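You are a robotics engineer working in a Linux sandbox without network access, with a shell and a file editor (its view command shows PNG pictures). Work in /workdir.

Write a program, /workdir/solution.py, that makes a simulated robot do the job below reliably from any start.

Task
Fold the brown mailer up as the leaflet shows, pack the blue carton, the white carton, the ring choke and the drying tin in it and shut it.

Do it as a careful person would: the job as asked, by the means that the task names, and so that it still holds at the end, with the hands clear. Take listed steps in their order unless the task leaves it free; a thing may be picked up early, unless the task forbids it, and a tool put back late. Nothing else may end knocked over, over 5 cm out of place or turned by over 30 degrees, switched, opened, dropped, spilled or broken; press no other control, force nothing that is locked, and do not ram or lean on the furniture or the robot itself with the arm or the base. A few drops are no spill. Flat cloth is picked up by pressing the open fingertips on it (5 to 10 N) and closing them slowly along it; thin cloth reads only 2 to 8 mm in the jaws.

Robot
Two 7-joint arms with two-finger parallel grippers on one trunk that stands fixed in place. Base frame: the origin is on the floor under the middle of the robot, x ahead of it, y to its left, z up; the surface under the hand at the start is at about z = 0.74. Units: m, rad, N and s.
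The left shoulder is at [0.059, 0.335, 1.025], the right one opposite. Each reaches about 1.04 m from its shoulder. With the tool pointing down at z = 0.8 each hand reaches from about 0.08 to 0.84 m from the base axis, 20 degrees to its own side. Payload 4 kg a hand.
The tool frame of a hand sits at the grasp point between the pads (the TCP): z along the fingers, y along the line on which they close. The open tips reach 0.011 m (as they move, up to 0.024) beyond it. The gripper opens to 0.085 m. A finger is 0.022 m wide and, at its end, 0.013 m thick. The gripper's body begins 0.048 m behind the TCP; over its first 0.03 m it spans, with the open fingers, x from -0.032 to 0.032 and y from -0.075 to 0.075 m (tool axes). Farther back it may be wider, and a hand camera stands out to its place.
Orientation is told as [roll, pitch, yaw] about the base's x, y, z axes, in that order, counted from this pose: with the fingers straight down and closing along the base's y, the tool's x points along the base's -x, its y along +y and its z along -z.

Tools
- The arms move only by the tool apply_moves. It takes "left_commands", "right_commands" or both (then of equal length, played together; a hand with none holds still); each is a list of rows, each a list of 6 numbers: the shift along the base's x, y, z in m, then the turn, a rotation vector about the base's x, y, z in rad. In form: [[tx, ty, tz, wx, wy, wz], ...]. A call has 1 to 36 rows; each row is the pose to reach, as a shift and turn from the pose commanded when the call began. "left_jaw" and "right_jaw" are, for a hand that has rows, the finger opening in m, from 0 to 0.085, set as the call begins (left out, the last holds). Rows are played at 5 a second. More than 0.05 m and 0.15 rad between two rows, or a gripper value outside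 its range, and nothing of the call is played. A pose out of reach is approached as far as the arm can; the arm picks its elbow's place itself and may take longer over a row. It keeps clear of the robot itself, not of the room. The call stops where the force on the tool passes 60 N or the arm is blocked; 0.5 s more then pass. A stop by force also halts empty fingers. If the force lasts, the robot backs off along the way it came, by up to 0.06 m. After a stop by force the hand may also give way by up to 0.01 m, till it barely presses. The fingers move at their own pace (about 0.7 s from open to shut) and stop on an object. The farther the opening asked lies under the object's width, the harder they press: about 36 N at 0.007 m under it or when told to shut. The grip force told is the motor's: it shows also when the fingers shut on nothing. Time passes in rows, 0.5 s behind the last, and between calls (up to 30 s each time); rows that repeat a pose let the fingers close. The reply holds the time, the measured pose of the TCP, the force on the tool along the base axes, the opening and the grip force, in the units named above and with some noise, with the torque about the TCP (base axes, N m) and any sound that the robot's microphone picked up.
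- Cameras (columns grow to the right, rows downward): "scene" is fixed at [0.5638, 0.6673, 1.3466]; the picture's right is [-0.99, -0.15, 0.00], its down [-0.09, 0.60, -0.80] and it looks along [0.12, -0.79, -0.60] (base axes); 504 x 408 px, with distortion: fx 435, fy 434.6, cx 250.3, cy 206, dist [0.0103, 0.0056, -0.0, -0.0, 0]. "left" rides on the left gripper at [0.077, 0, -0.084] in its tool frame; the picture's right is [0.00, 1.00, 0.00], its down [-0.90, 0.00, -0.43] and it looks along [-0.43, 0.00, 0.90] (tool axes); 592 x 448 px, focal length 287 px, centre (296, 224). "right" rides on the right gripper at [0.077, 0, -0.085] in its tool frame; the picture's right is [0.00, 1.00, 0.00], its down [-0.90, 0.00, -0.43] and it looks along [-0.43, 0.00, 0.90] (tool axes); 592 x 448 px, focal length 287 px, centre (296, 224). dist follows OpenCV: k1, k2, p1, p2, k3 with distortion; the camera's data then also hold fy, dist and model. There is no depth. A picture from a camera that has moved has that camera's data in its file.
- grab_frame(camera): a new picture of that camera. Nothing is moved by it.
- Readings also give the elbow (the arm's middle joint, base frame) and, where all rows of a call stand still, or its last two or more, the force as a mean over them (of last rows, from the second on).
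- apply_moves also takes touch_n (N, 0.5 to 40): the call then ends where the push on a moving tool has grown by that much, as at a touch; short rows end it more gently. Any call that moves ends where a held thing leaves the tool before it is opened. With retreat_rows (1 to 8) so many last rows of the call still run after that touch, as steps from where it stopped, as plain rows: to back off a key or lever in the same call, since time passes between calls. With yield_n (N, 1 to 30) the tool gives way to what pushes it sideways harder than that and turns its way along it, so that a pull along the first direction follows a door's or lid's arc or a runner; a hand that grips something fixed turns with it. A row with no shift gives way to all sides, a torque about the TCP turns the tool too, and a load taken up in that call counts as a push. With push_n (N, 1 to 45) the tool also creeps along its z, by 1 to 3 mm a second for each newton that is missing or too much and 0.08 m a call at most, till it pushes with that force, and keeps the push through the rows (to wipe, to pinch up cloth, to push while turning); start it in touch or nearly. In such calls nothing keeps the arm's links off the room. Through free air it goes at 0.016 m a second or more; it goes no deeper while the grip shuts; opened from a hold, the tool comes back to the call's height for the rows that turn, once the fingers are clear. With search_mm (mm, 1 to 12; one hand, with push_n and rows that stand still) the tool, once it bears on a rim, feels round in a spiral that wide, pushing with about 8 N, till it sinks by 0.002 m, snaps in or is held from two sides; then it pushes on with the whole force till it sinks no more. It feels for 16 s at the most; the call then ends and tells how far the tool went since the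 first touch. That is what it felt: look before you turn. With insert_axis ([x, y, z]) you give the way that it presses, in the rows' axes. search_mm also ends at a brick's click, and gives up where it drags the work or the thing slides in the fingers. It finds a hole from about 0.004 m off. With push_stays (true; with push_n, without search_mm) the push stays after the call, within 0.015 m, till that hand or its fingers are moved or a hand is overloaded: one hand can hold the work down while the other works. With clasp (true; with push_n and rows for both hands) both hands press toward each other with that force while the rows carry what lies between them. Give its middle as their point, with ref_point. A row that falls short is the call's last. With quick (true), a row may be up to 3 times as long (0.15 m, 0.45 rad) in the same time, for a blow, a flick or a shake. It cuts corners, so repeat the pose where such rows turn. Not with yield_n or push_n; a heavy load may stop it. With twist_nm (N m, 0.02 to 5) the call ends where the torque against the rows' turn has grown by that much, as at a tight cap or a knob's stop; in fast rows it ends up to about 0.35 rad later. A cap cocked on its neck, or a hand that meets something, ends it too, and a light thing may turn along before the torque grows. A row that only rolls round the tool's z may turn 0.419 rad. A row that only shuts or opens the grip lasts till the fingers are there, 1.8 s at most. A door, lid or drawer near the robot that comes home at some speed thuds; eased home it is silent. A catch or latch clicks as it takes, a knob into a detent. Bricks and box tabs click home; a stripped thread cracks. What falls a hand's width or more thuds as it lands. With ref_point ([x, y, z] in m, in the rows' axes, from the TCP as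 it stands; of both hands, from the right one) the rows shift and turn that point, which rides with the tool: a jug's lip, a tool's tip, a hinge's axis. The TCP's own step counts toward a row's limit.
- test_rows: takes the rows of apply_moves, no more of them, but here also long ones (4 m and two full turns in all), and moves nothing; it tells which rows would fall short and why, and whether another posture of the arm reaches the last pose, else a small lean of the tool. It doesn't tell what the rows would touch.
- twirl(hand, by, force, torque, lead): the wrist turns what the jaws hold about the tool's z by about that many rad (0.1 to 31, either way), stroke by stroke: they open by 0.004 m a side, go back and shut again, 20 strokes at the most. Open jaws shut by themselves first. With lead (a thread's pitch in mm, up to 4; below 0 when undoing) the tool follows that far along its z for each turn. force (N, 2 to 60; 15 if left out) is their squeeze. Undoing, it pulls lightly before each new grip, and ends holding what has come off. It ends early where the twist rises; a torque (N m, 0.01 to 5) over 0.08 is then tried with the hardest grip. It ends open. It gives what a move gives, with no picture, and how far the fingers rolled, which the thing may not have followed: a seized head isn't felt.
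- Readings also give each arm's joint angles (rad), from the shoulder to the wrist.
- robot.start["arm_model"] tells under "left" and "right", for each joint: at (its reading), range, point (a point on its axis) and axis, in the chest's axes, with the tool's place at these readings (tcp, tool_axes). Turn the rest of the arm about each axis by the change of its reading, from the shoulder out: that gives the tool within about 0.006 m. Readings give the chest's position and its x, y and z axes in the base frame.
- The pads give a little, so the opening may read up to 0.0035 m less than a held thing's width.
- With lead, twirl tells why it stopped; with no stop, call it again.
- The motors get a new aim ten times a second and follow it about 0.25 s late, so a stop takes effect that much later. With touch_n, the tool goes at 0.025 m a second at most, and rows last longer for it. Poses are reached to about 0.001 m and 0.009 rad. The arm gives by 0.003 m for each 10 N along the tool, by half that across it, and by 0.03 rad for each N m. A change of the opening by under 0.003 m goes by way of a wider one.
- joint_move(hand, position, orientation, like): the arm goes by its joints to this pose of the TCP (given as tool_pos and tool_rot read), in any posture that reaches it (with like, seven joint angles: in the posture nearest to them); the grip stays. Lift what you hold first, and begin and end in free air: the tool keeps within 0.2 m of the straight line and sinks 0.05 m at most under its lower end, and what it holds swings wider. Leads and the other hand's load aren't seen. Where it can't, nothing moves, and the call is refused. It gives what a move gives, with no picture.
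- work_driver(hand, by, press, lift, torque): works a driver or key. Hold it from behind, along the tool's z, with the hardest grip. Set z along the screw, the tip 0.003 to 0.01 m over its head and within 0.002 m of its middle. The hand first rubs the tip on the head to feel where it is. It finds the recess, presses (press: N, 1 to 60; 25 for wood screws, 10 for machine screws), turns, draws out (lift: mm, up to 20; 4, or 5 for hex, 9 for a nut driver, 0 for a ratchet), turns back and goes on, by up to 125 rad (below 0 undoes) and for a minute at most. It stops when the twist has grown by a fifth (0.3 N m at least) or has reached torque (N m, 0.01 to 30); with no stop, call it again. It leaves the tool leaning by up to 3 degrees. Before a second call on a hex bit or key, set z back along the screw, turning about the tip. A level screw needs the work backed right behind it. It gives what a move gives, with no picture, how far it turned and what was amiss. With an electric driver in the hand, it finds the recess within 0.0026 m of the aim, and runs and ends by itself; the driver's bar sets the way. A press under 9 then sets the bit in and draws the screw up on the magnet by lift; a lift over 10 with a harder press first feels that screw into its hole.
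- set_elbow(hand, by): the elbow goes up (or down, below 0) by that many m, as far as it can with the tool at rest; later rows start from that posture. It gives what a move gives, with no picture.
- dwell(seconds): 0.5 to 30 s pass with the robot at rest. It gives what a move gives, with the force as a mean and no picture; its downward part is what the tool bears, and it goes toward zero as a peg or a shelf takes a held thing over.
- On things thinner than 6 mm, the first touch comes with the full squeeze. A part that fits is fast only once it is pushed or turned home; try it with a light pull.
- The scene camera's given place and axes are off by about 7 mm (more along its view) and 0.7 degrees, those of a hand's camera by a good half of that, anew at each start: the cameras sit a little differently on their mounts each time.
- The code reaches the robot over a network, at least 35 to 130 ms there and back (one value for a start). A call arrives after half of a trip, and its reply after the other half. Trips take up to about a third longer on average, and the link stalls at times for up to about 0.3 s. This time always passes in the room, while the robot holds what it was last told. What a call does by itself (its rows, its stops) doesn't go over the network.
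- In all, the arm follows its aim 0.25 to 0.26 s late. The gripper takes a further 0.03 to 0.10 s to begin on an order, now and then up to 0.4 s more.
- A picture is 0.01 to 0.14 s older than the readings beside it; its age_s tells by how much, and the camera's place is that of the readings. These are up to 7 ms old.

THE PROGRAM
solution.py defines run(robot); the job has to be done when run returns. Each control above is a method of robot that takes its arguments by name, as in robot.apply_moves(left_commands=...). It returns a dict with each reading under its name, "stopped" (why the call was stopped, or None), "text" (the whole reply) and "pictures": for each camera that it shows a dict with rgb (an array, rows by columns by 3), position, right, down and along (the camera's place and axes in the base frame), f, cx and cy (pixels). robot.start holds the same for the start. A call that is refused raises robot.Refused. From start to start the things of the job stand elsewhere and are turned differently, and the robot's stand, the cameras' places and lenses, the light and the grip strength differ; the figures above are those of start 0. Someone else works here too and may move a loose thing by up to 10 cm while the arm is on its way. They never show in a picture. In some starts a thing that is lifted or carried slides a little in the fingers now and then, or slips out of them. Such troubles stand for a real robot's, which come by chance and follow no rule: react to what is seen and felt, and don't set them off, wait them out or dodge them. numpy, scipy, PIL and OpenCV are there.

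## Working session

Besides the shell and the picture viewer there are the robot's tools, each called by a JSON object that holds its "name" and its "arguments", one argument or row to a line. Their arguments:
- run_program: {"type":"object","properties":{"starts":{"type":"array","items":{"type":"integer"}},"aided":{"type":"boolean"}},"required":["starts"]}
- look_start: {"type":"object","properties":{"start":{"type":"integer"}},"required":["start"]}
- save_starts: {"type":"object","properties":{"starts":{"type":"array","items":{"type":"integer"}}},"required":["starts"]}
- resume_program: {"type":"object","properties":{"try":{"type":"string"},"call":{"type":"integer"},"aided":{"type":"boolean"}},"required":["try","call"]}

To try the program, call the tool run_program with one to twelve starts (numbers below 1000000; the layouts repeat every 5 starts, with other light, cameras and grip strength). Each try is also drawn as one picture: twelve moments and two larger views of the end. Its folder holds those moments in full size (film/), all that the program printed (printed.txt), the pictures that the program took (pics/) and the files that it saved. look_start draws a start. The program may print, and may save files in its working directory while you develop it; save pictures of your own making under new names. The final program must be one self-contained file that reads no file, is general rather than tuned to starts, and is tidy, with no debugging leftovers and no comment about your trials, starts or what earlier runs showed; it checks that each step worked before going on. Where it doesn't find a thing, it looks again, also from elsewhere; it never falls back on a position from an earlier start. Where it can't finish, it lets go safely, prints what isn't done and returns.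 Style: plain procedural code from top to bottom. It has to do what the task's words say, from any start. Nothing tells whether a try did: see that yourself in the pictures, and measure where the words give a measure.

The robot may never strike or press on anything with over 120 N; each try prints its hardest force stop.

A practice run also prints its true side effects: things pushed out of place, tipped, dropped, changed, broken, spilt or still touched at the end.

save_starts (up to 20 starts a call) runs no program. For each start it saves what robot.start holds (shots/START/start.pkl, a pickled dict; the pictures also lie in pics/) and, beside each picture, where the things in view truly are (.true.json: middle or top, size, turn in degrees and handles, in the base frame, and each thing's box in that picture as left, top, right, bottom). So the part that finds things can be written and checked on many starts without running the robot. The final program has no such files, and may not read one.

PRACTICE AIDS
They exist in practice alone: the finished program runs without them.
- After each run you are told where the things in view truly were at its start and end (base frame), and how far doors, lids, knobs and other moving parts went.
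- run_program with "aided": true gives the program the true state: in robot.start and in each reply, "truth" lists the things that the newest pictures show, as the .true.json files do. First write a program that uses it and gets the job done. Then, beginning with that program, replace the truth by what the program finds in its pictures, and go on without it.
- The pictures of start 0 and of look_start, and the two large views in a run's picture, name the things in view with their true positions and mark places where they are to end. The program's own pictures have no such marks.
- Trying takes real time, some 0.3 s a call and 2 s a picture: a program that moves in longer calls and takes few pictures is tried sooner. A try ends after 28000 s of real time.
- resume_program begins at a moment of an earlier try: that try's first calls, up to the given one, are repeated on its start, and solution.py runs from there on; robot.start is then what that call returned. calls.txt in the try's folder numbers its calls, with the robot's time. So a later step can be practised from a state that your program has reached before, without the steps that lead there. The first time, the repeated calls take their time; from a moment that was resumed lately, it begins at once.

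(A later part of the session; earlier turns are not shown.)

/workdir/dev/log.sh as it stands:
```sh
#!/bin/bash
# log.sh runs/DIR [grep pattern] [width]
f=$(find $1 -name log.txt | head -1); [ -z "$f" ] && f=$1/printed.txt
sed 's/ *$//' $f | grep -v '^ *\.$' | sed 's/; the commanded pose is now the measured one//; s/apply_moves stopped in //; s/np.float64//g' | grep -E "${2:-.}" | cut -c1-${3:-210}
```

View /workdir/runs/044_start29/film.png

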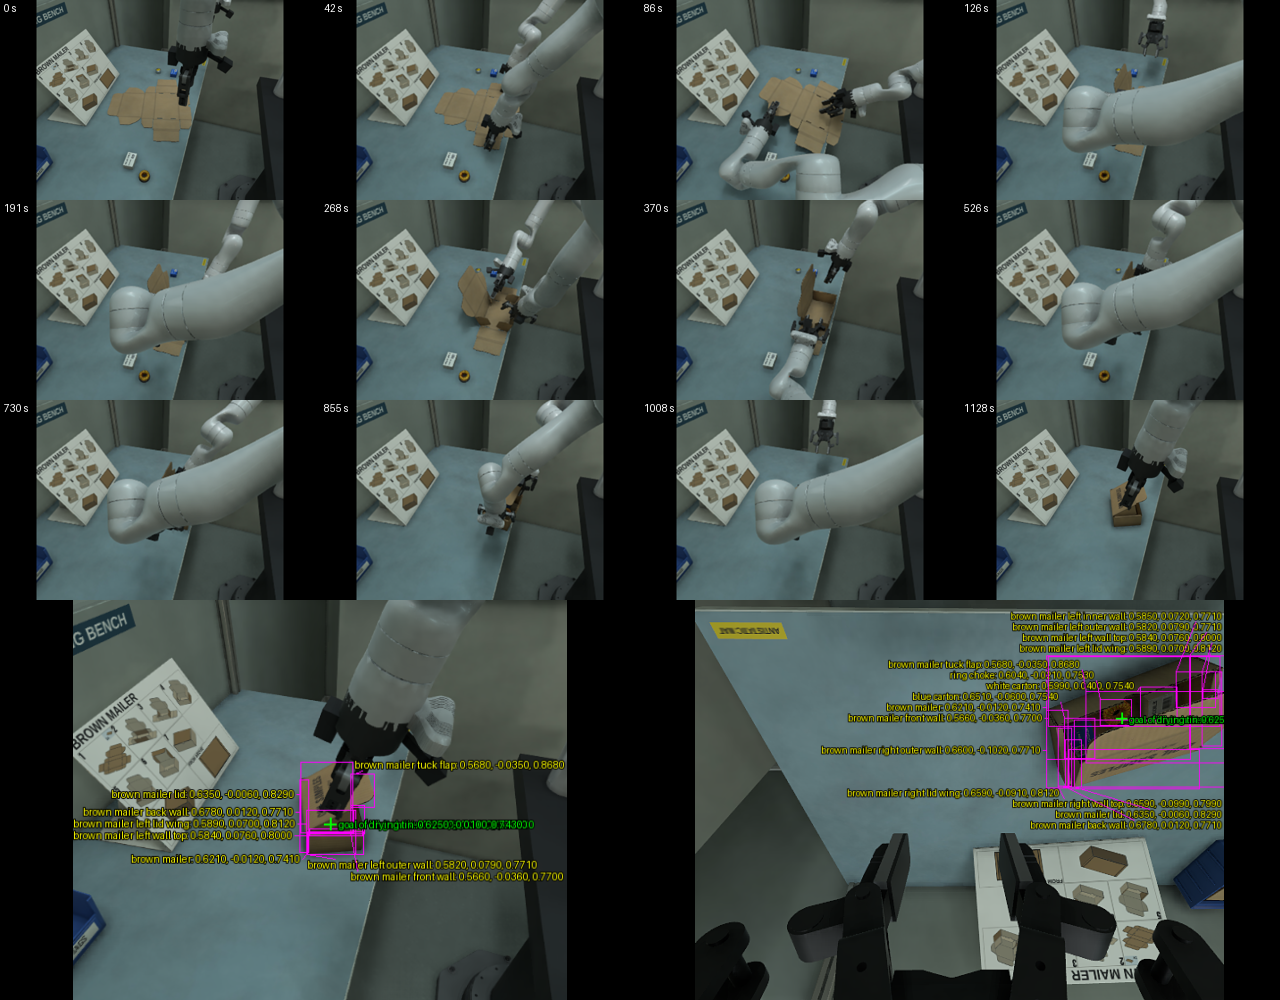

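```bash
cd /workdir; for r in 044_start28 044_start26 044_start25; do echo == $r; dev/log.sh runs/$r . 330 | awk '/shut_lid/{f=1} f' | sed -E 's/ (LBE|LFE|RBE|RFE|LOW|ROW|FW|LIW|RIW|LWT|RWT)=[0-9.]+//g'| head -34; done
```

```text
== 044_start28
STEP [317] shut_lid () 0
[321] 735s holding | l [-10, 102, 58] F[-4.8, 2.9, 16.9] w0.0 e0.24 | BW=88.0 LLW=85.3 M[554, 7, 741] y0 t0
[325] 747s tuck | r [51, -2, 172] F[-1.2, -1.7, 2.3] w2.4 e0.09 | l [-8, 102, 57] F[-0.5, 1.0, 15.1] w0.0 e0.24 | L=2.2 LLW=85.3 RLW=85.0 TF=104.7 M[555, 5, 742] y0 t0
[328] 752s tuck free | BW=88.0 LLW=85.2 TF=53.4 M[556, 6, 741] y1 t0
[331] 760s pushed | r [-47, -12, 141] F[2.6, -2.4, 11.3] w78.2 e-0.15 | l [-9, 102, 56] F[-2.3, 1.2, 13.4] w0.0 e0.23 | L=33.0 LLW=85.7 RLW=85.0 TF=53.3 M[534, 3, 741] y-12 t0
[332] 761s cradled | r [-39, -13, 141] F[0.2, -4.6, 8.0] w68.8 e-0.15 | l [-9, 102, 56] F[-1.6, 1.4, 13.7] w0.0 e0.23 | L=27.6 LLW=85.3 RLW=85.1 TF=72.6 M[534, 3, 741] y-12 t0
[333] 763s tuck 80 | r [-34, -13, 129] F[-1.8, -6.6, 13.8] w61.3 e-0.14 | l [-9, 102, 56] F[-1.5, 1.5, 13.7] w0.0 e0.23 | L=28.3 LLW=85.3 RLW=85.1 TF=96.0 M[535, 3, 741] y-11 t0
[334] 765s tuck 117 | r [-12, -13, 107] F[0.4, -3.2, 7.0] w50.5 e-0.14 | l [-8, 102, 56] F[-1.2, 1.9, 13.7] w0.0 e0.23 | L=27.0 LLW=85.3 RLW=85.1 TF=132.5 M[535, 3, 741] y-11 t0
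[335] 767s lid 60 | r [-17, -11, 95] F[1.7, -2.0, 10.0] w50.5 e-0.12 | l [-8, 102, 56] F[-1.4, 1.5, 14.0] w0.0 e0.23 | L=36.3 LLW=87.6 RLW=85.8 TF=132.4 M[535, 3, 741] y-11 t0
[336] 770s lid 68 | r [-20, -10, 82] F[2.1, 0.1, 7.7] w50.5 e-0.09 | l [-8, 102, 56] F[-1.3, 2.0, 14.5] w0.0 e0.23 | L=47.2 LLW=88.7 RLW=87.7 TF=135.1 M[535, 3, 741] y-11 t0
[337] 772s let go | r [-29, -10, 90] F[4.0, -3.0, 18.7] w54.1 e-0.15 | l [-9, 102, 55] F[-1.4, 1.8, 13.9] w0.0 e0.23 | L=49.6 LLW=88.7 RLW=87.8 TF=133.4 M[532, 2, 741] y-13 t0
[338] 775s shut | r [-31, -9, 78] F[2.4, -0.5, 20.3] w75.0 e-0.14 | l [-9, 102, 55] F[-1.2, 1.2, 12.7] w0.0 e0.23 | L=59.2 LLW=88.7 RLW=88.1 TF=124.1 M[532, 2, 741] y-13 t0
   !340 row 2 (right hand): the held thing left the tool
[341] 783s off | L=37.0 LLW=86.1 RLW=85.9 TF=119.3 M[524, 1, 741] y-10 t0
LOOK [345] 790s q=0.05 (549,-52,5.4) [-0.9  0.4  0.4] BW=92 L=34(35) TF=78(78)
Trying to shut the lid: the lid stands at 34 degrees.
STEP [345] shut_lid () 1
LOOK [356] 807s q=0.06 (549,-52,5.3) [-0.7  0.4  0.3] BW=92 L=34 TF=77
[361] 822s holding | l [-9, 102, 57] F[-4.3, 3.3, 18.4] w0.0 e0.21 | BW=91.3 L=34.4 LLW=87.3 TF=77.9 M[550, -52, 741] y5 t0
[364] 829s pushed | r [-51, -10, 133] F[0.8, 0.1, 0.6] w75.0 e-0.22 | l [-9, 102, 57] F[-4.1, 2.4, 17.2] w0.0 e0.21 | L=46.9 LLW=88.7 RLW=87.7 TF=77.8 M[550, -52, 741] y5 t0
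[365] 831s cradled | r [-42, -11, 129] F[1.1, 0.6, 0.5] w48.2 e-0.22 | l [-8, 102, 57] F[-4.0, 2.9, 18.6] w0.0 e0.21 | L=46.9 LLW=88.7 RLW=87.7 TF=77.7 M[550, -52, 741] y5 t0
[366] 832s tuck 80 | r [-35, -11, 118] F[0.3, 0.6, 0.2] w48.2 e-0.21 | l [-8, 102, 57] F[-4.3, 2.5, 17.6] w0.0 e0.21 | L=46.6 LLW=88.7 RLW=87.7 TF=80.9 M[550, -52, 741] y5 t0
[367] 835s tuck 117 | r [-15, -11, 101] F[-0.3, -0.6, 2.4] w49.1 e-0.22 | l [-8, 102, 57] F[-4.1, 1.9, 17.9] w0.0 e0.21 | L=47.0 LLW=88.7 RLW=87.7 TF=115.4 M[550, -52, 741] y5 t0
[368] 837s lid 60 | r [-20, -11, 88] F[0.9, 0.2, 2.3] w49.3 e-0.19 | l [-8, 102, 57] F[-3.5, 2.5, 17.3] w0.0 e0.21 | L=55.8 LLW=88.8 RLW=88.0 TF=115.8 M[550, -52, 741] y5 t0
[369] 838s lid 68 | r [-23, -11, 76] F[-0.5, -0.3, 1.8] w49.5 e-0.15 | l [-8, 102, 57] F[-2.9, 2.6, 18.1] w0.0 e0.21 | L=64.0 LLW=88.9 RLW=88.2 TF=116.0 M[551, -52, 741] y5 t0
[370] 841s let go | r [-37, -11, 78] F[1.8, -0.6, 2.6] w48.7 e-0.22 | l [-8, 102, 57] F[-3.6, 2.5, 15.9] w0.0 e0.21 | L=75.3 LLW=88.9 RLW=88.5 TF=99.4 M[550, -52, 741] y5 t0
[371] 843s shut | r [-38, -11, 58] F[-1.1, -2.2, 5.9] w48.7 e-0.22 | l [-8, 102, 57] F[-3.8, 1.7, 18.0] w0.0 e0.21 | L=91.0 LLW=89.1 TF=88.5 M[551, -52, 741] y5 t0
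[373] 851s off | L=91.0 LLW=89.1 TF=88.6 M[551, -52, 741] y5 t0
LOOK [377] 858s q=0.06 (550,-52,5.0) [-1.2 -0.3 -0. ] BW=91 L=90 TF=89
The mailer is folded, packed and shut.
== 044_start26
STEP [343] shut_lid () 0
[346] 781s holding | l [-10, 102, 58] F[-4.4, 2.1, 16.1] w0.0 e0.28 | BW=87.4 LLW=85.9 M[550, -1, 741] y-2 t0
[350] 793s tuck | r [52, -2, 171] F[-0.4, 0.3, 2.2] w3.0 e0.08 | l [-8, 102, 57] F[-0.1, 0.3, 13.5] w0.0 e0.28 | L=3.1 LLW=85.9 RLW=86.3 TF=104.2 M[551, -2, 741] y-2 t0
[353] 798s tuck free | BW=87.4 LLW=85.9 TF=53.1 M[552, -2, 741] y-2 t0
[356] 806s pushed | r [-51, -11, 132] F[2.8, 1.9, 0.6] w75.2 e-0.16 | l [-8, 102, 57] F[0.3, 0.8, 12.2] w0.0 e0.28 | L=46.2 LLW=88.0 RLW=87.7 TF=52.9 M[549, -3, 741] y-3 t0
[357] 808s cradled | r [-42, -11, 128] F[-0.8, -0.4, 2.0] w48.6 e-0.15 | l [-8, 102, 56] F[0.1, 0.9, 12.4] w0.0 e0.28 | L=46.2 LLW=87.9 RLW=87.6 TF=56.3 M[548, -4, 741] y-4 t0
[358] 810s tuck 80 | r [-36, -11, 117] F[-1.7, -1.3, 1.5] w48.7 e-0.14 | l [-8, 102, 56] F[0.5, 0.4, 11.3] w0.0 e0.28 | L=47.3 LLW=87.9 RLW=87.7 TF=82.4 M[548, -4, 741] y-4 t0
[359] 812s tuck 117 | r [-15, -10, 100] F[-3.1, -1.4, 3.2] w49.4 e-0.14 | l [-8, 102, 56] F[-0.7, -0.3, 12.4] w0.0 e0.28 | L=47.4 LLW=87.7 RLW=87.7 TF=118.9 M[548, -4, 741] y-4 t0
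[360] 814s lid 60 | r [-20, -9, 87] F[-1.3, 0.5, 2.5] w49.5 e-0.12 | l [-8, 102, 56] F[-0.9, 0.9, 12.3] w0.0 e0.28 | L=55.2 LLW=88.0 RLW=88.0 TF=119.9 M[548, -4, 741] y-4 t0
[361] 816s lid 68 | r [-23, -10, 75] F[-1.1, 0.3, 1.9] w49.5 e-0.09 | l [-8, 102, 56] F[0.1, 0.9, 12.7] w0.0 e0.28 | L=63.6 LLW=88.2 RLW=88.2 TF=120.0 M[548, -4, 741] y-4 t0
   !362 row 7 (right hand): the held thing left the tool
[363] 819s let go | r [-36, -9, 76] F[1.2, 0.0, 1.8] w49.0 e-0.15 | l [-8, 102, 56] F[-1.4, 1.5, 12.8] w0.0 e0.28 | L=75.2 LLW=88.5 RLW=88.5 TF=99.5 M[547, -4, 741] y-4 t0
[364] 821s shut | r [-39, -9, 59] F[-0.6, -1.4, 6.7] w49.0 e-0.14 | l [-8, 102, 56] F[-1.0, 1.2, 13.3] w0.0 e0.28 | L=90.2 LLW=88.9 TF=89.4 M[547, -4, 741] y-4 t0
[366] 828s off | L=90.3 LLW=88.9 TF=89.2 M[547, -4, 741] y-4 t0
LOOK [370] 834s q=0.07 (546,-3,-4.5) [-0.6  0.8 -0.5] BW=92 L=90 TF=89
The mailer is folded, packed and shut.
== 044_start25
STEP [311] shut_lid () 0
[315] 702s holding | l [-10, 102, 58] F[-4.5, 3.2, 16.3] w0.0 e0.26 | BW=88.5 LLW=86.7 M[556, -8, 741] y0 t0
[319] 713s tuck | r [51, -1, 171] F[-0.8, -2.9, 1.1] w3.0 e0.08 | l [-8, 102, 57] F[-1.6, 1.4, 15.7] w0.0 e0.26 | LLW=86.6 RLW=85.8 TF=105.3 M[557, -9, 742] y0 t0
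[322] 718s tuck free | BW=88.4 L=1.6 LLW=86.6 TF=53.7 M[558, -9, 741] y0 t0
[325] 726s pushed | r [-52, -10, 132] F[1.2, -0.3, 1.5] w75.2 e-0.16 | l [-8, 102, 57] F[-0.1, 1.7, 15.2] w0.0 e0.26 | L=47.2 LLW=88.7 RLW=87.7 TF=53.4 M[557, -10, 741] y0 t0
[326] 727s cradled | r [-42, -10, 129] F[1.8, -0.2, 0.0] w48.2 e-0.16 | l [-8, 101, 57] F[-1.0, 1.1, 14.7] w0.0 e0.26 | L=46.4 LLW=88.7 RLW=87.7 TF=54.4 M[555, -10, 741] y-1 t0
[327] 729s tuck 80 | r [-36, -10, 118] F[-1.3, 1.2, 2.9] w48.2 e-0.15 | l [-8, 101, 57] F[-0.4, 0.8, 14.1] w0.0 e0.26 | L=46.7 LLW=88.7 RLW=87.7 TF=80.9 M[555, -10, 741] y-1 t0
[328] 731s tuck 117 | r [-16, -11, 102] F[-2.6, 0.6, 3.1] w48.8 e-0.15 | l [-8, 102, 57] F[-0.8, 0.3, 14.6] w0.0 e0.26 | L=47.2 LLW=88.4 RLW=87.7 TF=117.1 M[555, -10, 741] y-1 t0
[329] 733s lid 60 | r [-21, -10, 88] F[-0.7, -0.4, 1.1] w49.7 e-0.13 | l [-8, 102, 57] F[-0.4, 0.5, 14.3] w0.0 e0.26 | L=55.3 LLW=88.5 RLW=88.0 TF=118.0 M[555, -10, 741] y-1 t0
[330] 734s lid 68 | r [-24, -10, 77] F[-2.2, -1.0, 2.8] w49.3 e-0.10 | l [-8, 102, 57] F[-0.8, 1.9, 13.9] w0.0 e0.26 | L=63.1 LLW=88.6 RLW=88.2 TF=118.1 M[555, -10, 741] y-1 t0
   !331 row 7 (right hand): the held thing left the tool
[332] 738s let go | r [-36, -9, 78] F[2.3, -1.9, 2.4] w48.7 e-0.16 | l [-8, 101, 57] F[-2.7, -1.0, 17.9] w0.0 e0.26 | L=74.1 LLW=88.5 RLW=88.5 TF=99.8 M[555, -11, 741] y-1 t0
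[333] 740s shut | r [-39, -9, 58] F[-0.2, -1.4, 3.6] w49.2 e-0.16 | l [-8, 102, 57] F[-2.4, -0.7, 16.5] w0.0 e0.26 | L=91.0 LLW=88.9 TF=88.6 M[555, -11, 741] y-1 t0
[335] 746s off | L=91.0 LLW=88.9 TF=88.5 M[555, -11, 741] y-1 t0
LOOK [339] 753s q=0.06 (555,-11,-1.0) [ 0.2  0.  -0. ] BW=92 L=90 TF=89
The mailer is folded, packed and shut.
```

```bash
cd /workdir; for r in 043_start21 043_start22 043_start24; do echo == $r; dev/log.sh runs/$r . 330 | awk '/shut_lid/{f=1} f' | sed -E 's/ (LBE|LFE|RBE|RFE|LOW|ROW|FW|LIW|RIW|LWT|RWT)=[0-9.]+//g'| head -15; done; for r in 043_start21 043_start22 043_start24 044_start25 044_start26 044_start28; do dev/log.sh runs/$r "s (down|pushed) " 330 | sed -E 's/ (LBE|LFE|RBE|RFE|LOW|ROW|FW|LIW|RIW|LWT|RWT|BW)=[0-9.]+//g' | grep -v " L=" | cut -c1-110; done
```

```text
== 043_start21
STEP [385] shut_lid () 0
[389] 857s holding | l [-9, 102, 57] F[-4.0, 1.8, 16.5] w0.0 e0.26 | BW=85.8 LLW=85.7 M[545, -2, 741] y-1 t0
[393] 870s tuck | r [51, 0, 171] F[-0.5, -0.3, -0.7] w2.9 e0.08 | l [-8, 102, 57] F[-1.7, 1.2, 16.2] w0.0 e0.26 | L=4.6 LLW=85.7 RLW=84.5 TF=104.1 M[546, -3, 742] y-1 t0
[396] 875s tuck free | BW=85.8 LLW=85.7 TF=53.0 M[547, -3, 741] y-1 t0
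[399] 882s pushed | r [-51, -9, 132] F[1.7, 0.3, 2.0] w75.0 e-0.16 | l [-7, 102, 56] F[-1.5, 0.3, 15.1] w0.0 e0.26 | L=45.4 LLW=88.3 RLW=87.6 TF=52.7 M[544, -3, 741] y-3 t0
[400] 884s cradled | r [-42, -9, 128] F[0.6, -0.9, 0.1] w48.2 e-0.16 | l [-7, 102, 56] F[-1.9, 1.2, 14.2] w0.0 e0.26 | L=45.7 LLW=88.3 RLW=87.6 TF=55.8 M[543, -4, 741] y-3 t0
[401] 885s tuck 80 | r [-35, -10, 116] F[-0.7, 0.1, 2.2] w48.2 e-0.14 | l [-7, 102, 56] F[-1.4, 0.3, 14.8] w0.0 e0.26 | L=46.5 LLW=88.3 RLW=87.7 TF=84.8 M[543, -4, 741] y-3 t0
[402] 888s tuck 117 | r [-17, -10, 100] F[-2.9, 0.5, 2.8] w49.1 e-0.14 | l [-7, 102, 56] F[-0.7, 1.4, 14.5] w0.0 e0.26 | L=47.3 LLW=88.2 RLW=87.7 TF=117.8 M[543, -4, 741] y-3 t0
[403] 890s lid 60 | r [-17, -9, 88] F[2.5, -0.7, 2.2] w47.8 e-0.12 | l [-7, 102, 56] F[-1.3, 1.6, 15.4] w0.0 e0.26 | L=51.9 LLW=88.2 RLW=87.9 TF=124.2 M[543, -4, 741] y-3 t0
[404] 892s lid 68 | r [-22, -9, 76] F[1.7, 1.6, 3.6] w48.5 e-0.09 | l [-7, 102, 56] F[-1.8, 0.3, 14.5] w0.0 e0.26 | L=62.2 LLW=88.4 RLW=88.2 TF=123.3 M[543, -4, 741] y-3 t0
   !405 row 6 (right hand): the held thing left the tool
[406] 895s let go | r [-36, -9, 77] F[1.6, -2.4, 2.6] w48.5 e-0.15 | l [-7, 102, 56] F[-0.8, 1.7, 20.4] w0.0 e0.25 | L=74.1 LLW=88.5 RLW=88.5 TF=99.6 M[543, -3, 741] y-1 t0
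[407] 897s shut | r [-38, -9, 59] F[-0.6, -0.5, 7.9] w48.5 e-0.15 | l [-7, 102, 56] F[-1.5, 1.1, 19.0] w0.0 e0.25 | L=89.9 LLW=88.9 TF=89.5 M[543, -3, 741] y-1 t0
[409] 904s off | L=90.1 LLW=88.9 TF=89.4 M[543, -3, 741] y-1 t0
LOOK [413] 910s q=0.07 (542,-3,-1.7) [-1.2  0.4 -0.7] BW=92 L=80 TF=81
== 043_start22
STEP [323] shut_lid () 0
[327] 746s holding | l [-10, 102, 57] F[-5.0, 1.7, 17.6] w0.0 e0.26 | BW=85.3 LLW=86.8 M[553, 0, 741] y-1 t0
[331] 758s tuck | r [51, 0, 171] F[-2.2, -2.9, 0.0] w3.2 e0.08 | l [-8, 102, 57] F[-1.2, 2.2, 16.5] w0.0 e0.26 | L=5.6 LLW=86.8 RLW=85.8 TF=103.7 M[554, -1, 742] y-2 t0
[334] 763s tuck free | BW=85.5 LLW=86.7 TF=53.1 M[554, -1, 741] y-1 t0
[337] 772s pushed | r [-51, -10, 134] F[1.2, 0.1, 1.8] w76.0 e-0.16 | l [-7, 102, 57] F[-2.0, 1.7, 15.2] w0.0 e0.26 | L=46.1 LLW=88.4 RLW=87.7 TF=52.8 M[554, -1, 741] y-1 t0
[338] 773s cradled | r [-41, -10, 129] F[0.6, 0.4, 1.0] w47.9 e-0.16 | l [-7, 102, 57] F[-1.5, 0.2, 15.7] w0.0 e0.26 | L=46.5 LLW=88.5 RLW=87.7 TF=52.6 M[554, -1, 741] y-1 t0
[339] 775s tuck 80 | r [-35, -10, 118] F[-0.7, -2.4, 2.1] w47.9 e-0.15 | l [-7, 103, 57] F[-1.7, 1.2, 14.9] w0.0 e0.26 | L=46.7 LLW=88.5 RLW=87.7 TF=79.4 M[554, -1, 741] y-1 t0
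[340] 777s tuck 117 | r [-15, -10, 102] F[-3.4, -0.3, 2.6] w47.9 e-0.15 | l [-7, 103, 57] F[-0.1, 1.4, 15.4] w0.0 e0.26 | L=46.5 LLW=88.4 RLW=87.7 TF=114.4 M[554, -1, 741] y-1 t0
[341] 779s lid 60 | r [-20, -10, 88] F[-0.4, -0.4, 1.5] w48.5 e-0.12 | l [-7, 103, 57] F[-0.7, 0.0, 15.3] w0.0 e0.26 | L=55.4 LLW=88.6 RLW=88.0 TF=116.1 M[554, -1, 741] y-1 t0
[342] 781s lid 68 | r [-24, -9, 77] F[0.3, 1.0, 2.3] w48.5 e-0.09 | l [-7, 103, 57] F[-0.3, 1.7, 15.1] w0.0 e0.26 | L=63.5 LLW=88.7 RLW=88.2 TF=115.9 M[554, -1, 741] y-1 t0
[343] 783s let go | r [-36, -10, 77] F[1.4, 0.4, 2.8] w48.0 e-0.15 | l [-7, 103, 57] F[-0.5, 1.6, 14.4] w0.0 e0.26 | L=75.0 LLW=88.8 RLW=88.5 TF=99.8 M[554, -1, 741] y-1 t0
[344] 785s shut | r [-39, -10, 58] F[0.1, -0.3, 3.6] w48.0 e-0.15 | l [-7, 103, 57] F[-1.2, 1.4, 14.7] w0.0 e0.26 | L=91.0 LLW=89.0 TF=88.5 M[554, -1, 741] y-1 t0
[346] 792s off | L=91.0 LLW=89.0 TF=88.6 M[554, -1, 741] y-1 t0
LOOK [350] 799s q=0.07 (554,-2,-1.4) [-0.  -1.  -0.4] BW=92 L=90 TF=89
The mailer is folded, packed and shut.
== 043_start24
STEP [312] shut_lid () 0
[316] 725s holding | l [-10, 102, 58] F[-3.9, 2.2, 17.0] w0.1 e0.26 | BW=87.7 LLW=86.4 M[555, -1, 741] y1 t0
[320] 738s tuck | r [51, -2, 172] F[-1.0, -1.9, 1.7] w3.3 e0.09 | l [-9, 102, 58] F[-2.1, 0.8, 15.9] w0.1 e0.27 | L=3.2 LLW=86.4 RLW=84.9 TF=103.9 M[556, -2, 741] y0 t0
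[323] 742s tuck free | BW=87.7 LLW=86.4 TF=53.0 M[557, -1, 741] y1 t0
[326] 750s pushed | r [-51, -11, 133] F[2.0, 1.7, 1.5] w75.1 e-0.16 | l [-8, 102, 57] F[-1.6, 1.4, 14.9] w0.1 e0.27 | L=46.8 LLW=88.4 RLW=87.7 TF=52.8 M[556, -2, 741] y0 t0
[327] 752s cradled | r [-42, -11, 130] F[-0.1, -0.1, 1.5] w48.3 e-0.16 | l [-8, 102, 57] F[-0.3, 0.1, 15.1] w0.1 e0.27 | L=46.4 LLW=88.4 RLW=87.7 TF=53.1 M[555, -3, 741] y0 t0
[328] 753s tuck 80 | r [-35, -11, 118] F[-1.8, -1.1, 1.1] w48.3 e-0.15 | l [-8, 102, 57] F[-0.2, 0.4, 15.6] w0.1 e0.27 | L=47.1 LLW=88.4 RLW=87.7 TF=80.7 M[555, -3, 741] y0 t0
[329] 756s tuck 117 | r [-16, -11, 102] F[-2.7, 0.4, 3.3] w49.2 e-0.15 | l [-8, 102, 57] F[-0.9, 1.8, 15.0] w0.1 e0.27 | L=46.9 LLW=87.9 RLW=87.7 TF=115.2 M[555, -3, 741] y0 t0
[330] 758s lid 60 | r [-19, -11, 89] F[0.9, 0.2, 2.7] w47.8 e-0.13 | l [-8, 102, 57] F[0.1, 0.5, 14.8] w0.1 e0.27 | L=55.3 LLW=88.1 RLW=88.0 TF=119.6 M[555, -3, 741] y0 t0
[331] 760s lid 68 | r [-23, -11, 77] F[0.2, 1.1, 4.1] w47.2 e-0.09 | l [-8, 102, 57] F[-1.2, 1.8, 14.3] w0.1 e0.27 | L=63.6 LLW=88.3 RLW=88.2 TF=119.4 M[555, -3, 741] y0 t0
   !332 row 7 (right hand): the held thing left the tool
[333] 763s let go | r [-36, -10, 77] F[2.1, -1.8, 3.5] w48.8 e-0.15 | l [-8, 102, 57] F[-2.2, 0.6, 15.9] w0.1 e0.27 | L=74.5 LLW=88.6 RLW=88.5 TF=99.6 M[554, -3, 741] y-1 t0
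[334] 765s shut | r [-38, -9, 59] F[-0.5, -2.8, 6.1] w48.8 e-0.15 | l [-8, 102, 57] F[-0.9, 0.4, 15.8] w0.1 e0.27 | L=90.3 LLW=88.9 TF=89.2 M[554, -3, 741] y-1 t0
[336] 771s off | L=90.4 LLW=88.9 TF=89.1 M[555, -3, 741] y-1 t0
LOOK [340] 778s q=0.06 (554,-3,-0.5) [-1.2  0.4  0.5] BW=92 L=90 TF=89
[22] 46s down | l [741, 239, 748] F[-0.8, 0.0, 0.8] w56.1 e0.33 |  M[608, -44, 741] y9 t0
[53] 100s down | l [18, 385, 7] F[0.0, 0.3, -0.1] w37.6 e0.40 |  M[608, -44, 741] y9 t0
[254] 567s down | r [4, -26, 12] F[0.2, 0.4, -1.0] w36.0 e-0.23 | M[552, 0, 741] y0 t0
[259] 575s pushed | r [8, -25, 10] F[0.3, 0.1, 0.8] w0.0 e-0.23 | M[552, -1, 741] y0 t0
[295] 666s down | l [5, 25, 11] F[0.6, 0.9, 0.6] w35.9 e0.23 | M[553, -1, 741] y0 t0
[300] 674s pushed | l [7, 25, 9] F[1.0, 0.8, -0.8] w0.0 e0.23 | M[553, -1, 741] y0 t0
[330] 734s down | l [-18, -1, 11] F[-1.6, 0.5, 0.5] w37.1 e0.19 | M[553, -1, 741] y0 t0
[345] 766s down | r [28, 0, 11] F[-0.2, -0.5, 0.3] w33.1 e-0.14 | M[553, -1, 741] y0 t0
[227] 529s down | r [5, -25, 11] F[0.0, 0.1, 0.4] w35.5 e-0.23 | M[560, 2, 741] y-1 t0
[232] 538s pushed | r [7, -26, 9] F[0.1, 0.0, 0.3] w0.0 e-0.23 | M[560, 2, 741] y-1 t0
[246] 570s down | l [3, 25, 11] F[0.6, 0.8, 0.3] w36.1 e0.22 | M[560, 2, 741] y-1 t0
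[251] 579s pushed | l [8, 26, 10] F[-0.2, 0.3, -0.7] w0.0 e0.22 | M[560, 2, 741] y-1 t0
[266] 615s down | l [-17, 0, 11] F[-0.2, -0.3, 0.5] w37.9 e0.20 | M[560, 2, 741] y-1 t0
[281] 647s down | r [28, 0, 11] F[-0.4, -0.6, 0.1] w34.1 e-0.11 | M[560, 2, 741] y-1 t0
[218] 518s down | r [4, -26, 10] F[0.5, -0.1, 0.9] w35.8 e-0.23 | M[557, 0, 741] y1 t0
[223] 528s pushed | r [7, -25, 9] F[0.0, 1.2, 2.5] w0.1 e-0.23 | M[557, -1, 741] y1 t0
[237] 559s down | l [4, 25, 12] F[0.5, 0.2, 0.0] w36.1 e0.21 | M[558, -1, 741] y1 t0
[242] 567s pushed | l [7, 26, 9] F[-0.4, -0.1, -0.2] w0.0 e0.21 | M[558, 0, 741] y0 t0
[256] 596s down | l [-18, 0, 11] F[-0.2, -0.2, 0.9] w36.7 e0.20 | M[558, 0, 741] y0 t0
[272] 630s down | r [28, 1, 11] F[0.0, 0.0, 0.4] w33.8 e-0.13 | M[558, 0, 741] y0 t0
[22] 42s down | l [540, 340, 747] F[0.6, 0.3, 1.1] w37.7 e0.36 |  M[610, -42, 741] y-4 t0
[218] 499s down | r [4, -24, 11] F[0.2, 0.3, 0.4] w35.8 e-0.23 | M[557, -4, 741] y0 t0
[223] 507s pushed | r [8, -26, 9] F[0.6, -0.7, 0.9] w0.0 e-0.23 | M[557, -9, 741] y0 t0
[237] 538s down | l [5, 25, 11] F[-0.1, 1.5, 0.4] w36.0 e0.20 | M[557, -9, 741] y0 t0
[242] 546s pushed | l [6, 25, 9] F[0.7, 0.5, -0.4] w0.0 e0.20 | M[557, -8, 741] y0 t0
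[256] 576s down | l [-18, 0, 11] F[0.4, -0.6, 0.0] w37.6 e0.20 | M[557, -8, 741] y0 t0
[271] 607s down | r [28, 0, 11] F[0.2, -0.2, 0.1] w33.5 e-0.18 | M[557, -8, 741] y0 t0
[22] 45s down | l [740, 240, 749] F[-0.8, 0.2, 1.0] w56.0 e0.33 |  M[608, -44, 741] y9 t0
[31] 61s down | l [559, 340, 749] F[0.2, -0.4, 0.4] w37.3 e0.43 |  M[608, -44, 741] y9 t0
[249] 564s down | r [2, -24, 18] F[-0.8, -0.8, 1.7] w36.0 e-0.22 | M[553, 0, 741] y-1 t0
[254] 574s pushed | r [9, -26, 8] F[0.0, 0.6, 1.1] w0.0 e-0.22 | M[553, -2, 741] y-1 t0
[269] 615s down | l [4, 24, 11] F[0.1, -0.3, 0.4] w35.9 e0.23 | M[553, -2, 741] y-1 t0
[274] 623s pushed | l [7, 27, 9] F[-0.1, -0.8, 0.2] w0.0 e0.23 | M[553, -2, 741] y-1 t0
[288] 653s down | l [-18, 1, 10] F[-0.6, -0.9, 0.3] w36.3 e0.22 | M[553, -2, 741] y-1 t0
[303] 685s down | r [28, 0, 10] F[-0.2, -0.5, 0.4] w33.7 e-0.16 | M[553, -2, 741] y-1 t0
[22] 46s down | r [541, -341, 748] F[0.3, 0.1, -0.5] w56.3 e-0.35 |  M[608, 32, 741] y8 t0
[215] 504s down | r [4, -26, 12] F[-0.2, -0.1, 0.7] w35.9 e-0.23 | M[555, 7, 741] y0 t0
[220] 513s pushed | r [7, -26, 9] F[-0.7, -0.2, -0.4] w0.0 e-0.23 | M[555, 5, 741] y0 t0
[234] 541s down | l [188, 234, 9] F[0.3, 0.0, 1.0] w35.9 e0.10 | M[555, 5, 741] y0 t0
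[243] 567s down | l [4, 25, 10] F[-0.4, -0.3, 1.5] w35.8 e0.18 | M[555, 5, 741] y0 t0
[248] 576s pushed | l [8, 25, 9] F[-0.3, 0.5, 1.2] w0.3 e0.18 | M[555, 6, 741] y0 t0
[262] 608s down | l [-16, 0, 11] F[-1.1, 0.2, -0.5] w37.7 e0.17 | M[555, 6, 741] y0 t0
[277] 641s down | r [28, 1, 11] F[-0.2, 0.2, 0.5] w34.1 e-0.17 | M[555, 6, 741] y0 t0
```

```bash
cd /workdir
cat dev/ed.py dev/res.py dev/lk2.py dev/mk2.sh; cat src/40_items.py
```

```text
def edit(f,*pairs):
    s=open(f).read()
    for a,b in pairs:
        assert s.count(a)>=1,(f,a)
        s=s.replace(a,b)
    open(f,'w').write(s)
def replace_def(f,name,text):
    import re
    s=open(f).read(); a=s.index(f'def {name}('); m=re.search(r'\n\n\n\S',s[a:]); b=a+m.start()+1 if m else len(s)
    open(f,'w').write(s[:a]+text.strip('\n')+'\n'+s[b:] if text else s[:a]+s[b+2:])
"""res.py runs/DIR call [nsteps] [extra.py] -> solution.py that resumes at the STEP that began at this call."""
import sys, json, os, subprocess
d,call=sys.argv[1],int(sys.argv[2]); n=int(sys.argv[3]) if len(sys.argv)>3 else 99
if os.path.exists(d+'/steps.json'):
    s=next(s for s in json.load(open(d+'/steps.json')) if s['call']==call)
else:
    R=json.load(open(d+'/record.json')); r=next(r for r in R if r['call']>call) if any(r['call']>call for r in R) else R[-1]
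    s=dict(name=os.environ['STEP'],args=eval(os.environ['ARGS']),state=repr(({(eval(k) if k[0]=='(' else k):v for k,v in r['known'].items()},{k:tuple(v) for k,v in r['places'].items()},{}, {}, set())))
open('/tmp/res.py','w').write(f'''
def survey():
    k, p, q, mat, locked = {s['state']}
    KNOWN.update(k); PLACES.update(p); PACKED.update(q); STATE['mat'].update(mat); STATE['locked'].update(locked); STATE['B'] = mailer_frame(); look_at_mailer({{}})
_steps = list_steps
def list_steps():
    S = _steps(); i = next(i for i, s in enumerate(S) if s[1].__name__ == {s['name']!r} and list(s[2]) == {s['args']!r})
    return S[i:i + {n}]
''')
subprocess.run(['dev/mk2.sh','dev/x10.py','/tmp/res.py']+sys.argv[4:])
"""replay the look that ends each step"""
from rv import *
NAMES = {'front wall': 'FW', 'back wall': 'BW', 'lid': 'L', 'tuck': 'TF'}
for _h in ('left', 'right'):
    for _p, _s in (('front ear', 'FE'), ('back ear', 'BE'), ('outer wall', 'OW'), ('wall top', 'WT'), ('inner wall', 'IW'), ('wing', 'LW')): NAMES[f'{_h} {_p}'] = _h[0].upper() + _s
only=os.environ.get('ONLY','').split()
for d in sys.argv[1:]:
    reset(); RV=views_of(d); S=json.load(open(d+'/steps.json')); print('==',d)
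    for s,end in zip(S,[s['call'] for s in S[1:]]+[RV[-1][0]['call']]):
        ix=[i for i,(r,f) in enumerate(RV) if r['call']==end]
        if not ix or (only and s['name'] not in only): continue
        (r,f),(r2,f2)=RV[ix[0]-1],RV[ix[0]]
        ex=next({n:u for n,(u,_) in x[3].items()} for x in m.list_steps() if x[1].__name__==s['name'] and list(x[2])==s['args'])
        if not ex: continue
        setup(r); m.STATE['locked']=eval(s['state'])[4]; W=[view(f),view(f2)]; k=m.measure_mailer(W,ex); T={**r['truth'],**r2['truth']}; t=T.get('brown mailer')
        e=np.round([k['x']-t['centre'][0]*1000,k['y']-t['centre'][1]*1000,k['yaw']-t['yaw']-90],1) if t else ''
        print(end,f"q={m.misfit(W,k):.2f}",e,' '.join(f"{z}={k[n]:.0f}"+(f"({T[z]['now']:.0f})" if z in T else '') for n,z in NAMES.items() if n in ex or n.endswith(('front wall','back wall'))))
#!/bin/bash
# usage: mk2.sh experiment.py  -> solution.py = src parts + hooks + experiment
cd /workdir; (for f in src/[1-8]*.py; do cat $f; echo; echo; done; cat dev/hooks.py "$@") > solution.py
python3 -m py_compile solution.py
# --------------------------------------------------------------- the items

# Length, width and height of each item, and the ranges of warmth in which it may show.
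SIZES = {'blue carton': (56, 36, 22), 'white carton': (56, 36, 22), 'ring choke': (40, 40, 20), 'drying tin': (34, 34, 20)}
TINTS = {'blue carton': [(-9, -0.3)], 'white carton': [(low, 0.45) for low in (0.02, 0.05, 0.08, 0.11, 0.14, 0.17)],
         'ring choke': [(1.0, 9), (1.3, 9)], 'drying tin': [(0.8, 9), (1.1, 9)]}
DARKEST = {'blue carton': -2, 'white carton': -0.6, 'ring choke': -1.6, 'drying tin': -0.8}
FINGER_ROW = 272        # the open fingers show below this row of a hand's picture
PIXEL = np.array([(-0.4, -0.4), (-0.4, 0.4), (0.4, -0.4), (0.4, 0.4)])
PLACES = {}             # x, y and yaw of each item that is still to be packed, as last seen
PACKED = {}             # the same for the packed ones


def block(length, width, *heights):
    return [(a * length / 2, b * width / 2, z) for a in (1, 0, -1) for b in (1, 0, -1) for z in heights]


def disc(diameter, *heights):
    return [(diameter / 2 * cos(a), diameter / 2 * sin(a), z) for a in range(0, 360, 20) for z in heights]


def in_box(place):
    u, v, _ = carried(np.linalg.inv(mailer_frame()), (*place[:2], 0))
    return KNOWN['left outer wall'] > 80 and abs(u) < 59 and abs(v) < 95


def item_frame(place):
    """The frame under an item at this place: on the table, on the box's bottom or on a packed item."""
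    stacked = any(math.dist(place[:2], other[:2]) < 28 for other in PACKED.values())
    return flat_pose(*place) @ shift(0, 0, in_box(place) * (24 if stacked else 3))


def item_corners(name, place):
    length, width, height = SIZES[name]
    return carried(item_frame(place), disc(width, 0, height) if length == width else block(length, width, 0, height))


def tinted_part(name):
    """What shows in an item's tint: the ring's windings, the tin's yellow label, all of a carton."""
    return {'ring choke': disc(39, 9, 14) + disc(32, 19), 'drying tin': block(23, 16, 20)}.get(name, block(56, 36, 0, 22))


def on_plane(view, pixels, height):
    """The points that show at these pixels, if they lie height above the table."""
    camera = camera_pose(view)
    rays = np.insert((pixels - view['centre']) / view['f'], 2, 1, axis=-1) @ camera[:3, :3].T
    return camera[:3, 3] + rays * (KNOWN['table'] + height - camera[2, 3]) / np.minimum(rays[..., 2:], -0.01)


def patches(view, name):
    """The convex outlines of the patches in an item's tint that stand out and are wholly seen."""
    warmth, light = view['warmth'], view['light']
    x = on_plane(view, np.dstack(np.meshgrid(*map(np.arange, light.shape[::-1]))), 0)[..., 0]
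    outlines = []
    for low, high in TINTS[name]:
        mask = (low < warmth) & (warmth < high)
        if name == 'white carton':          # the room around the table is just as grey
            mask &= (light > -1.2) & (KNOWN['edge'] + 3 < x) & (x < KNOWN['edge'] + 475)
            mask = cv2.morphologyEx(np.uint8(mask), cv2.MORPH_OPEN, cv2.getStructuringElement(cv2.MORPH_ELLIPSE, (7, 7)))
        for contour in cv2.findContours(np.uint8(mask), cv2.RETR_EXTERNAL, cv2.CHAIN_APPROX_SIMPLE)[0]:
            left, top, width, height = cv2.boundingRect(contour)
            if cv2.contourArea(contour) < 25 or not (0 < left < light.shape[1] - width and 0 < top < FINGER_ROW - height):
                continue
            distance = cv2.distanceTransform(cv2.fillPoly(np.ones(light.shape, np.uint8), [contour], 0), cv2.DIST_L2, 3)
            inside, around = distance == 0, (2 < distance) & (distance < 6)
            tint, brightness = np.median(warmth[inside]), np.percentile(light[inside], 75)
            blends = np.mean(abs(warmth[around] - tint) < 0.07)
            shadow = name == 'white carton' and brightness < np.median(light[around]) + 0.1
            if abs(tint) > 0.08 and blends < 0.25 and brightness > DARKEST[name] and not shadow:
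                outlines.append(cv2.convexHull(np.float32(contour + PIXEL).reshape(-1, 2)))
    return outlines


def spot_item(view, name):
    """How well (0 to 1) the likeliest patch of the picture matches an item, and the item's place."""
    def mismatch(place, outline, part):
        model = cv2.convexHull(np.float32(project(view, carried(flat_pose(*place), part))))
        areas = cv2.contourArea(model), cv2.contourArea(outline)
        common = min(cv2.intersectConvexConvex(model, outline)[0], *areas)
        return 1 - common / (sum(areas) - common)

    found = [(0, None)]
    for outline in patches(view, name):
        middle = np.array(cv2.minAreaRect(outline)[0])
        floor = item_frame((*on_plane(view, middle, 20)[:2], 0))[2, 3] - KNOWN['table']
        part = np.array(tinted_part(name)) + (0, 0, floor)
        x, y, _ = on_plane(view, middle, part[:, 2].mean())
        place = min(((x, y, yaw) for yaw in range(0, 180, 15)), key=lambda place: mismatch(place, outline, part))
        if 0 < x - KNOWN['edge'] < 475 and abs(y) < 520 and mismatch(place, outline, part) < 0.5:
            fit = minimize(mismatch, place, (outline, part), 'Nelder-Mead',
                           options={'initial_simplex': place + 4 * np.eye(4, 3), 'xatol': 0.2, 'fatol': 0.002})
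            found.append((1 - fit.fun, tuple(fit.x)))
    return max(found, key=lambda sighting: sighting[0])


def sight_items(views, names, least=0.75):
    """Note the places of the items that these views show; return the names of the others."""
    missing = []
    for name in names:
        match, place = max((spot_item(view, name) for view in views), key=lambda sighting: sighting[0])
        if match > least:
            PLACES[name] = place
        else:
            missing.append(name)
    return missing


def way_out(side, pose, height, stations=(150, 190, 265)):
    """Poses that lead a hand up and then out over the mailer's side, clear of its walls and its lid."""
    box = mailer_frame()
    _, v, z = carried(np.linalg.inv(box) @ pose, (0, 0, 22))
    stations = [side * v] + [station for station in stations if station > side * v]
    return [shift(*box[:3, :3] @ (0, side * station - v, max(height, 90 * (station < 170), z) - z)) @ pose for station in stations]


def route(side, goal, height):
    """Poses that lead a hand from where it is to above the goal."""
    return way_out(side, STATE['aim'][side], height) + way_out(side, goal, height)[::-1]


def above_box(side):
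    return mailer_frame() @ tips((5, 0, 110), side, back=12)


def view_into_box(side):
    near = np.linalg.norm((STATE['aim'][side] - above_box(side))[:2, 3]) < 80
    go(side, *([] if near else route(side, above_box(side), 110)), above_box(side), jaw=85, rest=2)
    view = take_view(side)
    go(side, mailer_frame() @ tips((5, side * 265, 125), side, back=12))
    return view


def find_items(names):
    """Look for these items from one place after another."""
    for pose_of, posture in (survey_pose, SURVEY_POSTURE), (far_pose, None), (watch_pose, WATCH_POSTURE):
        if names:
            names = sight_items(views_from(pose_of, posture, 85), names)
    if names and KNOWN['left outer wall'] > 80:
        names = sight_items([view_into_box(1)], names, 0.55)
    move_both({side: [watch_pose(side)] for side in HAND})
    if names:
        raise Trouble(f'the {names[0]} is nowhere to be seen')
```

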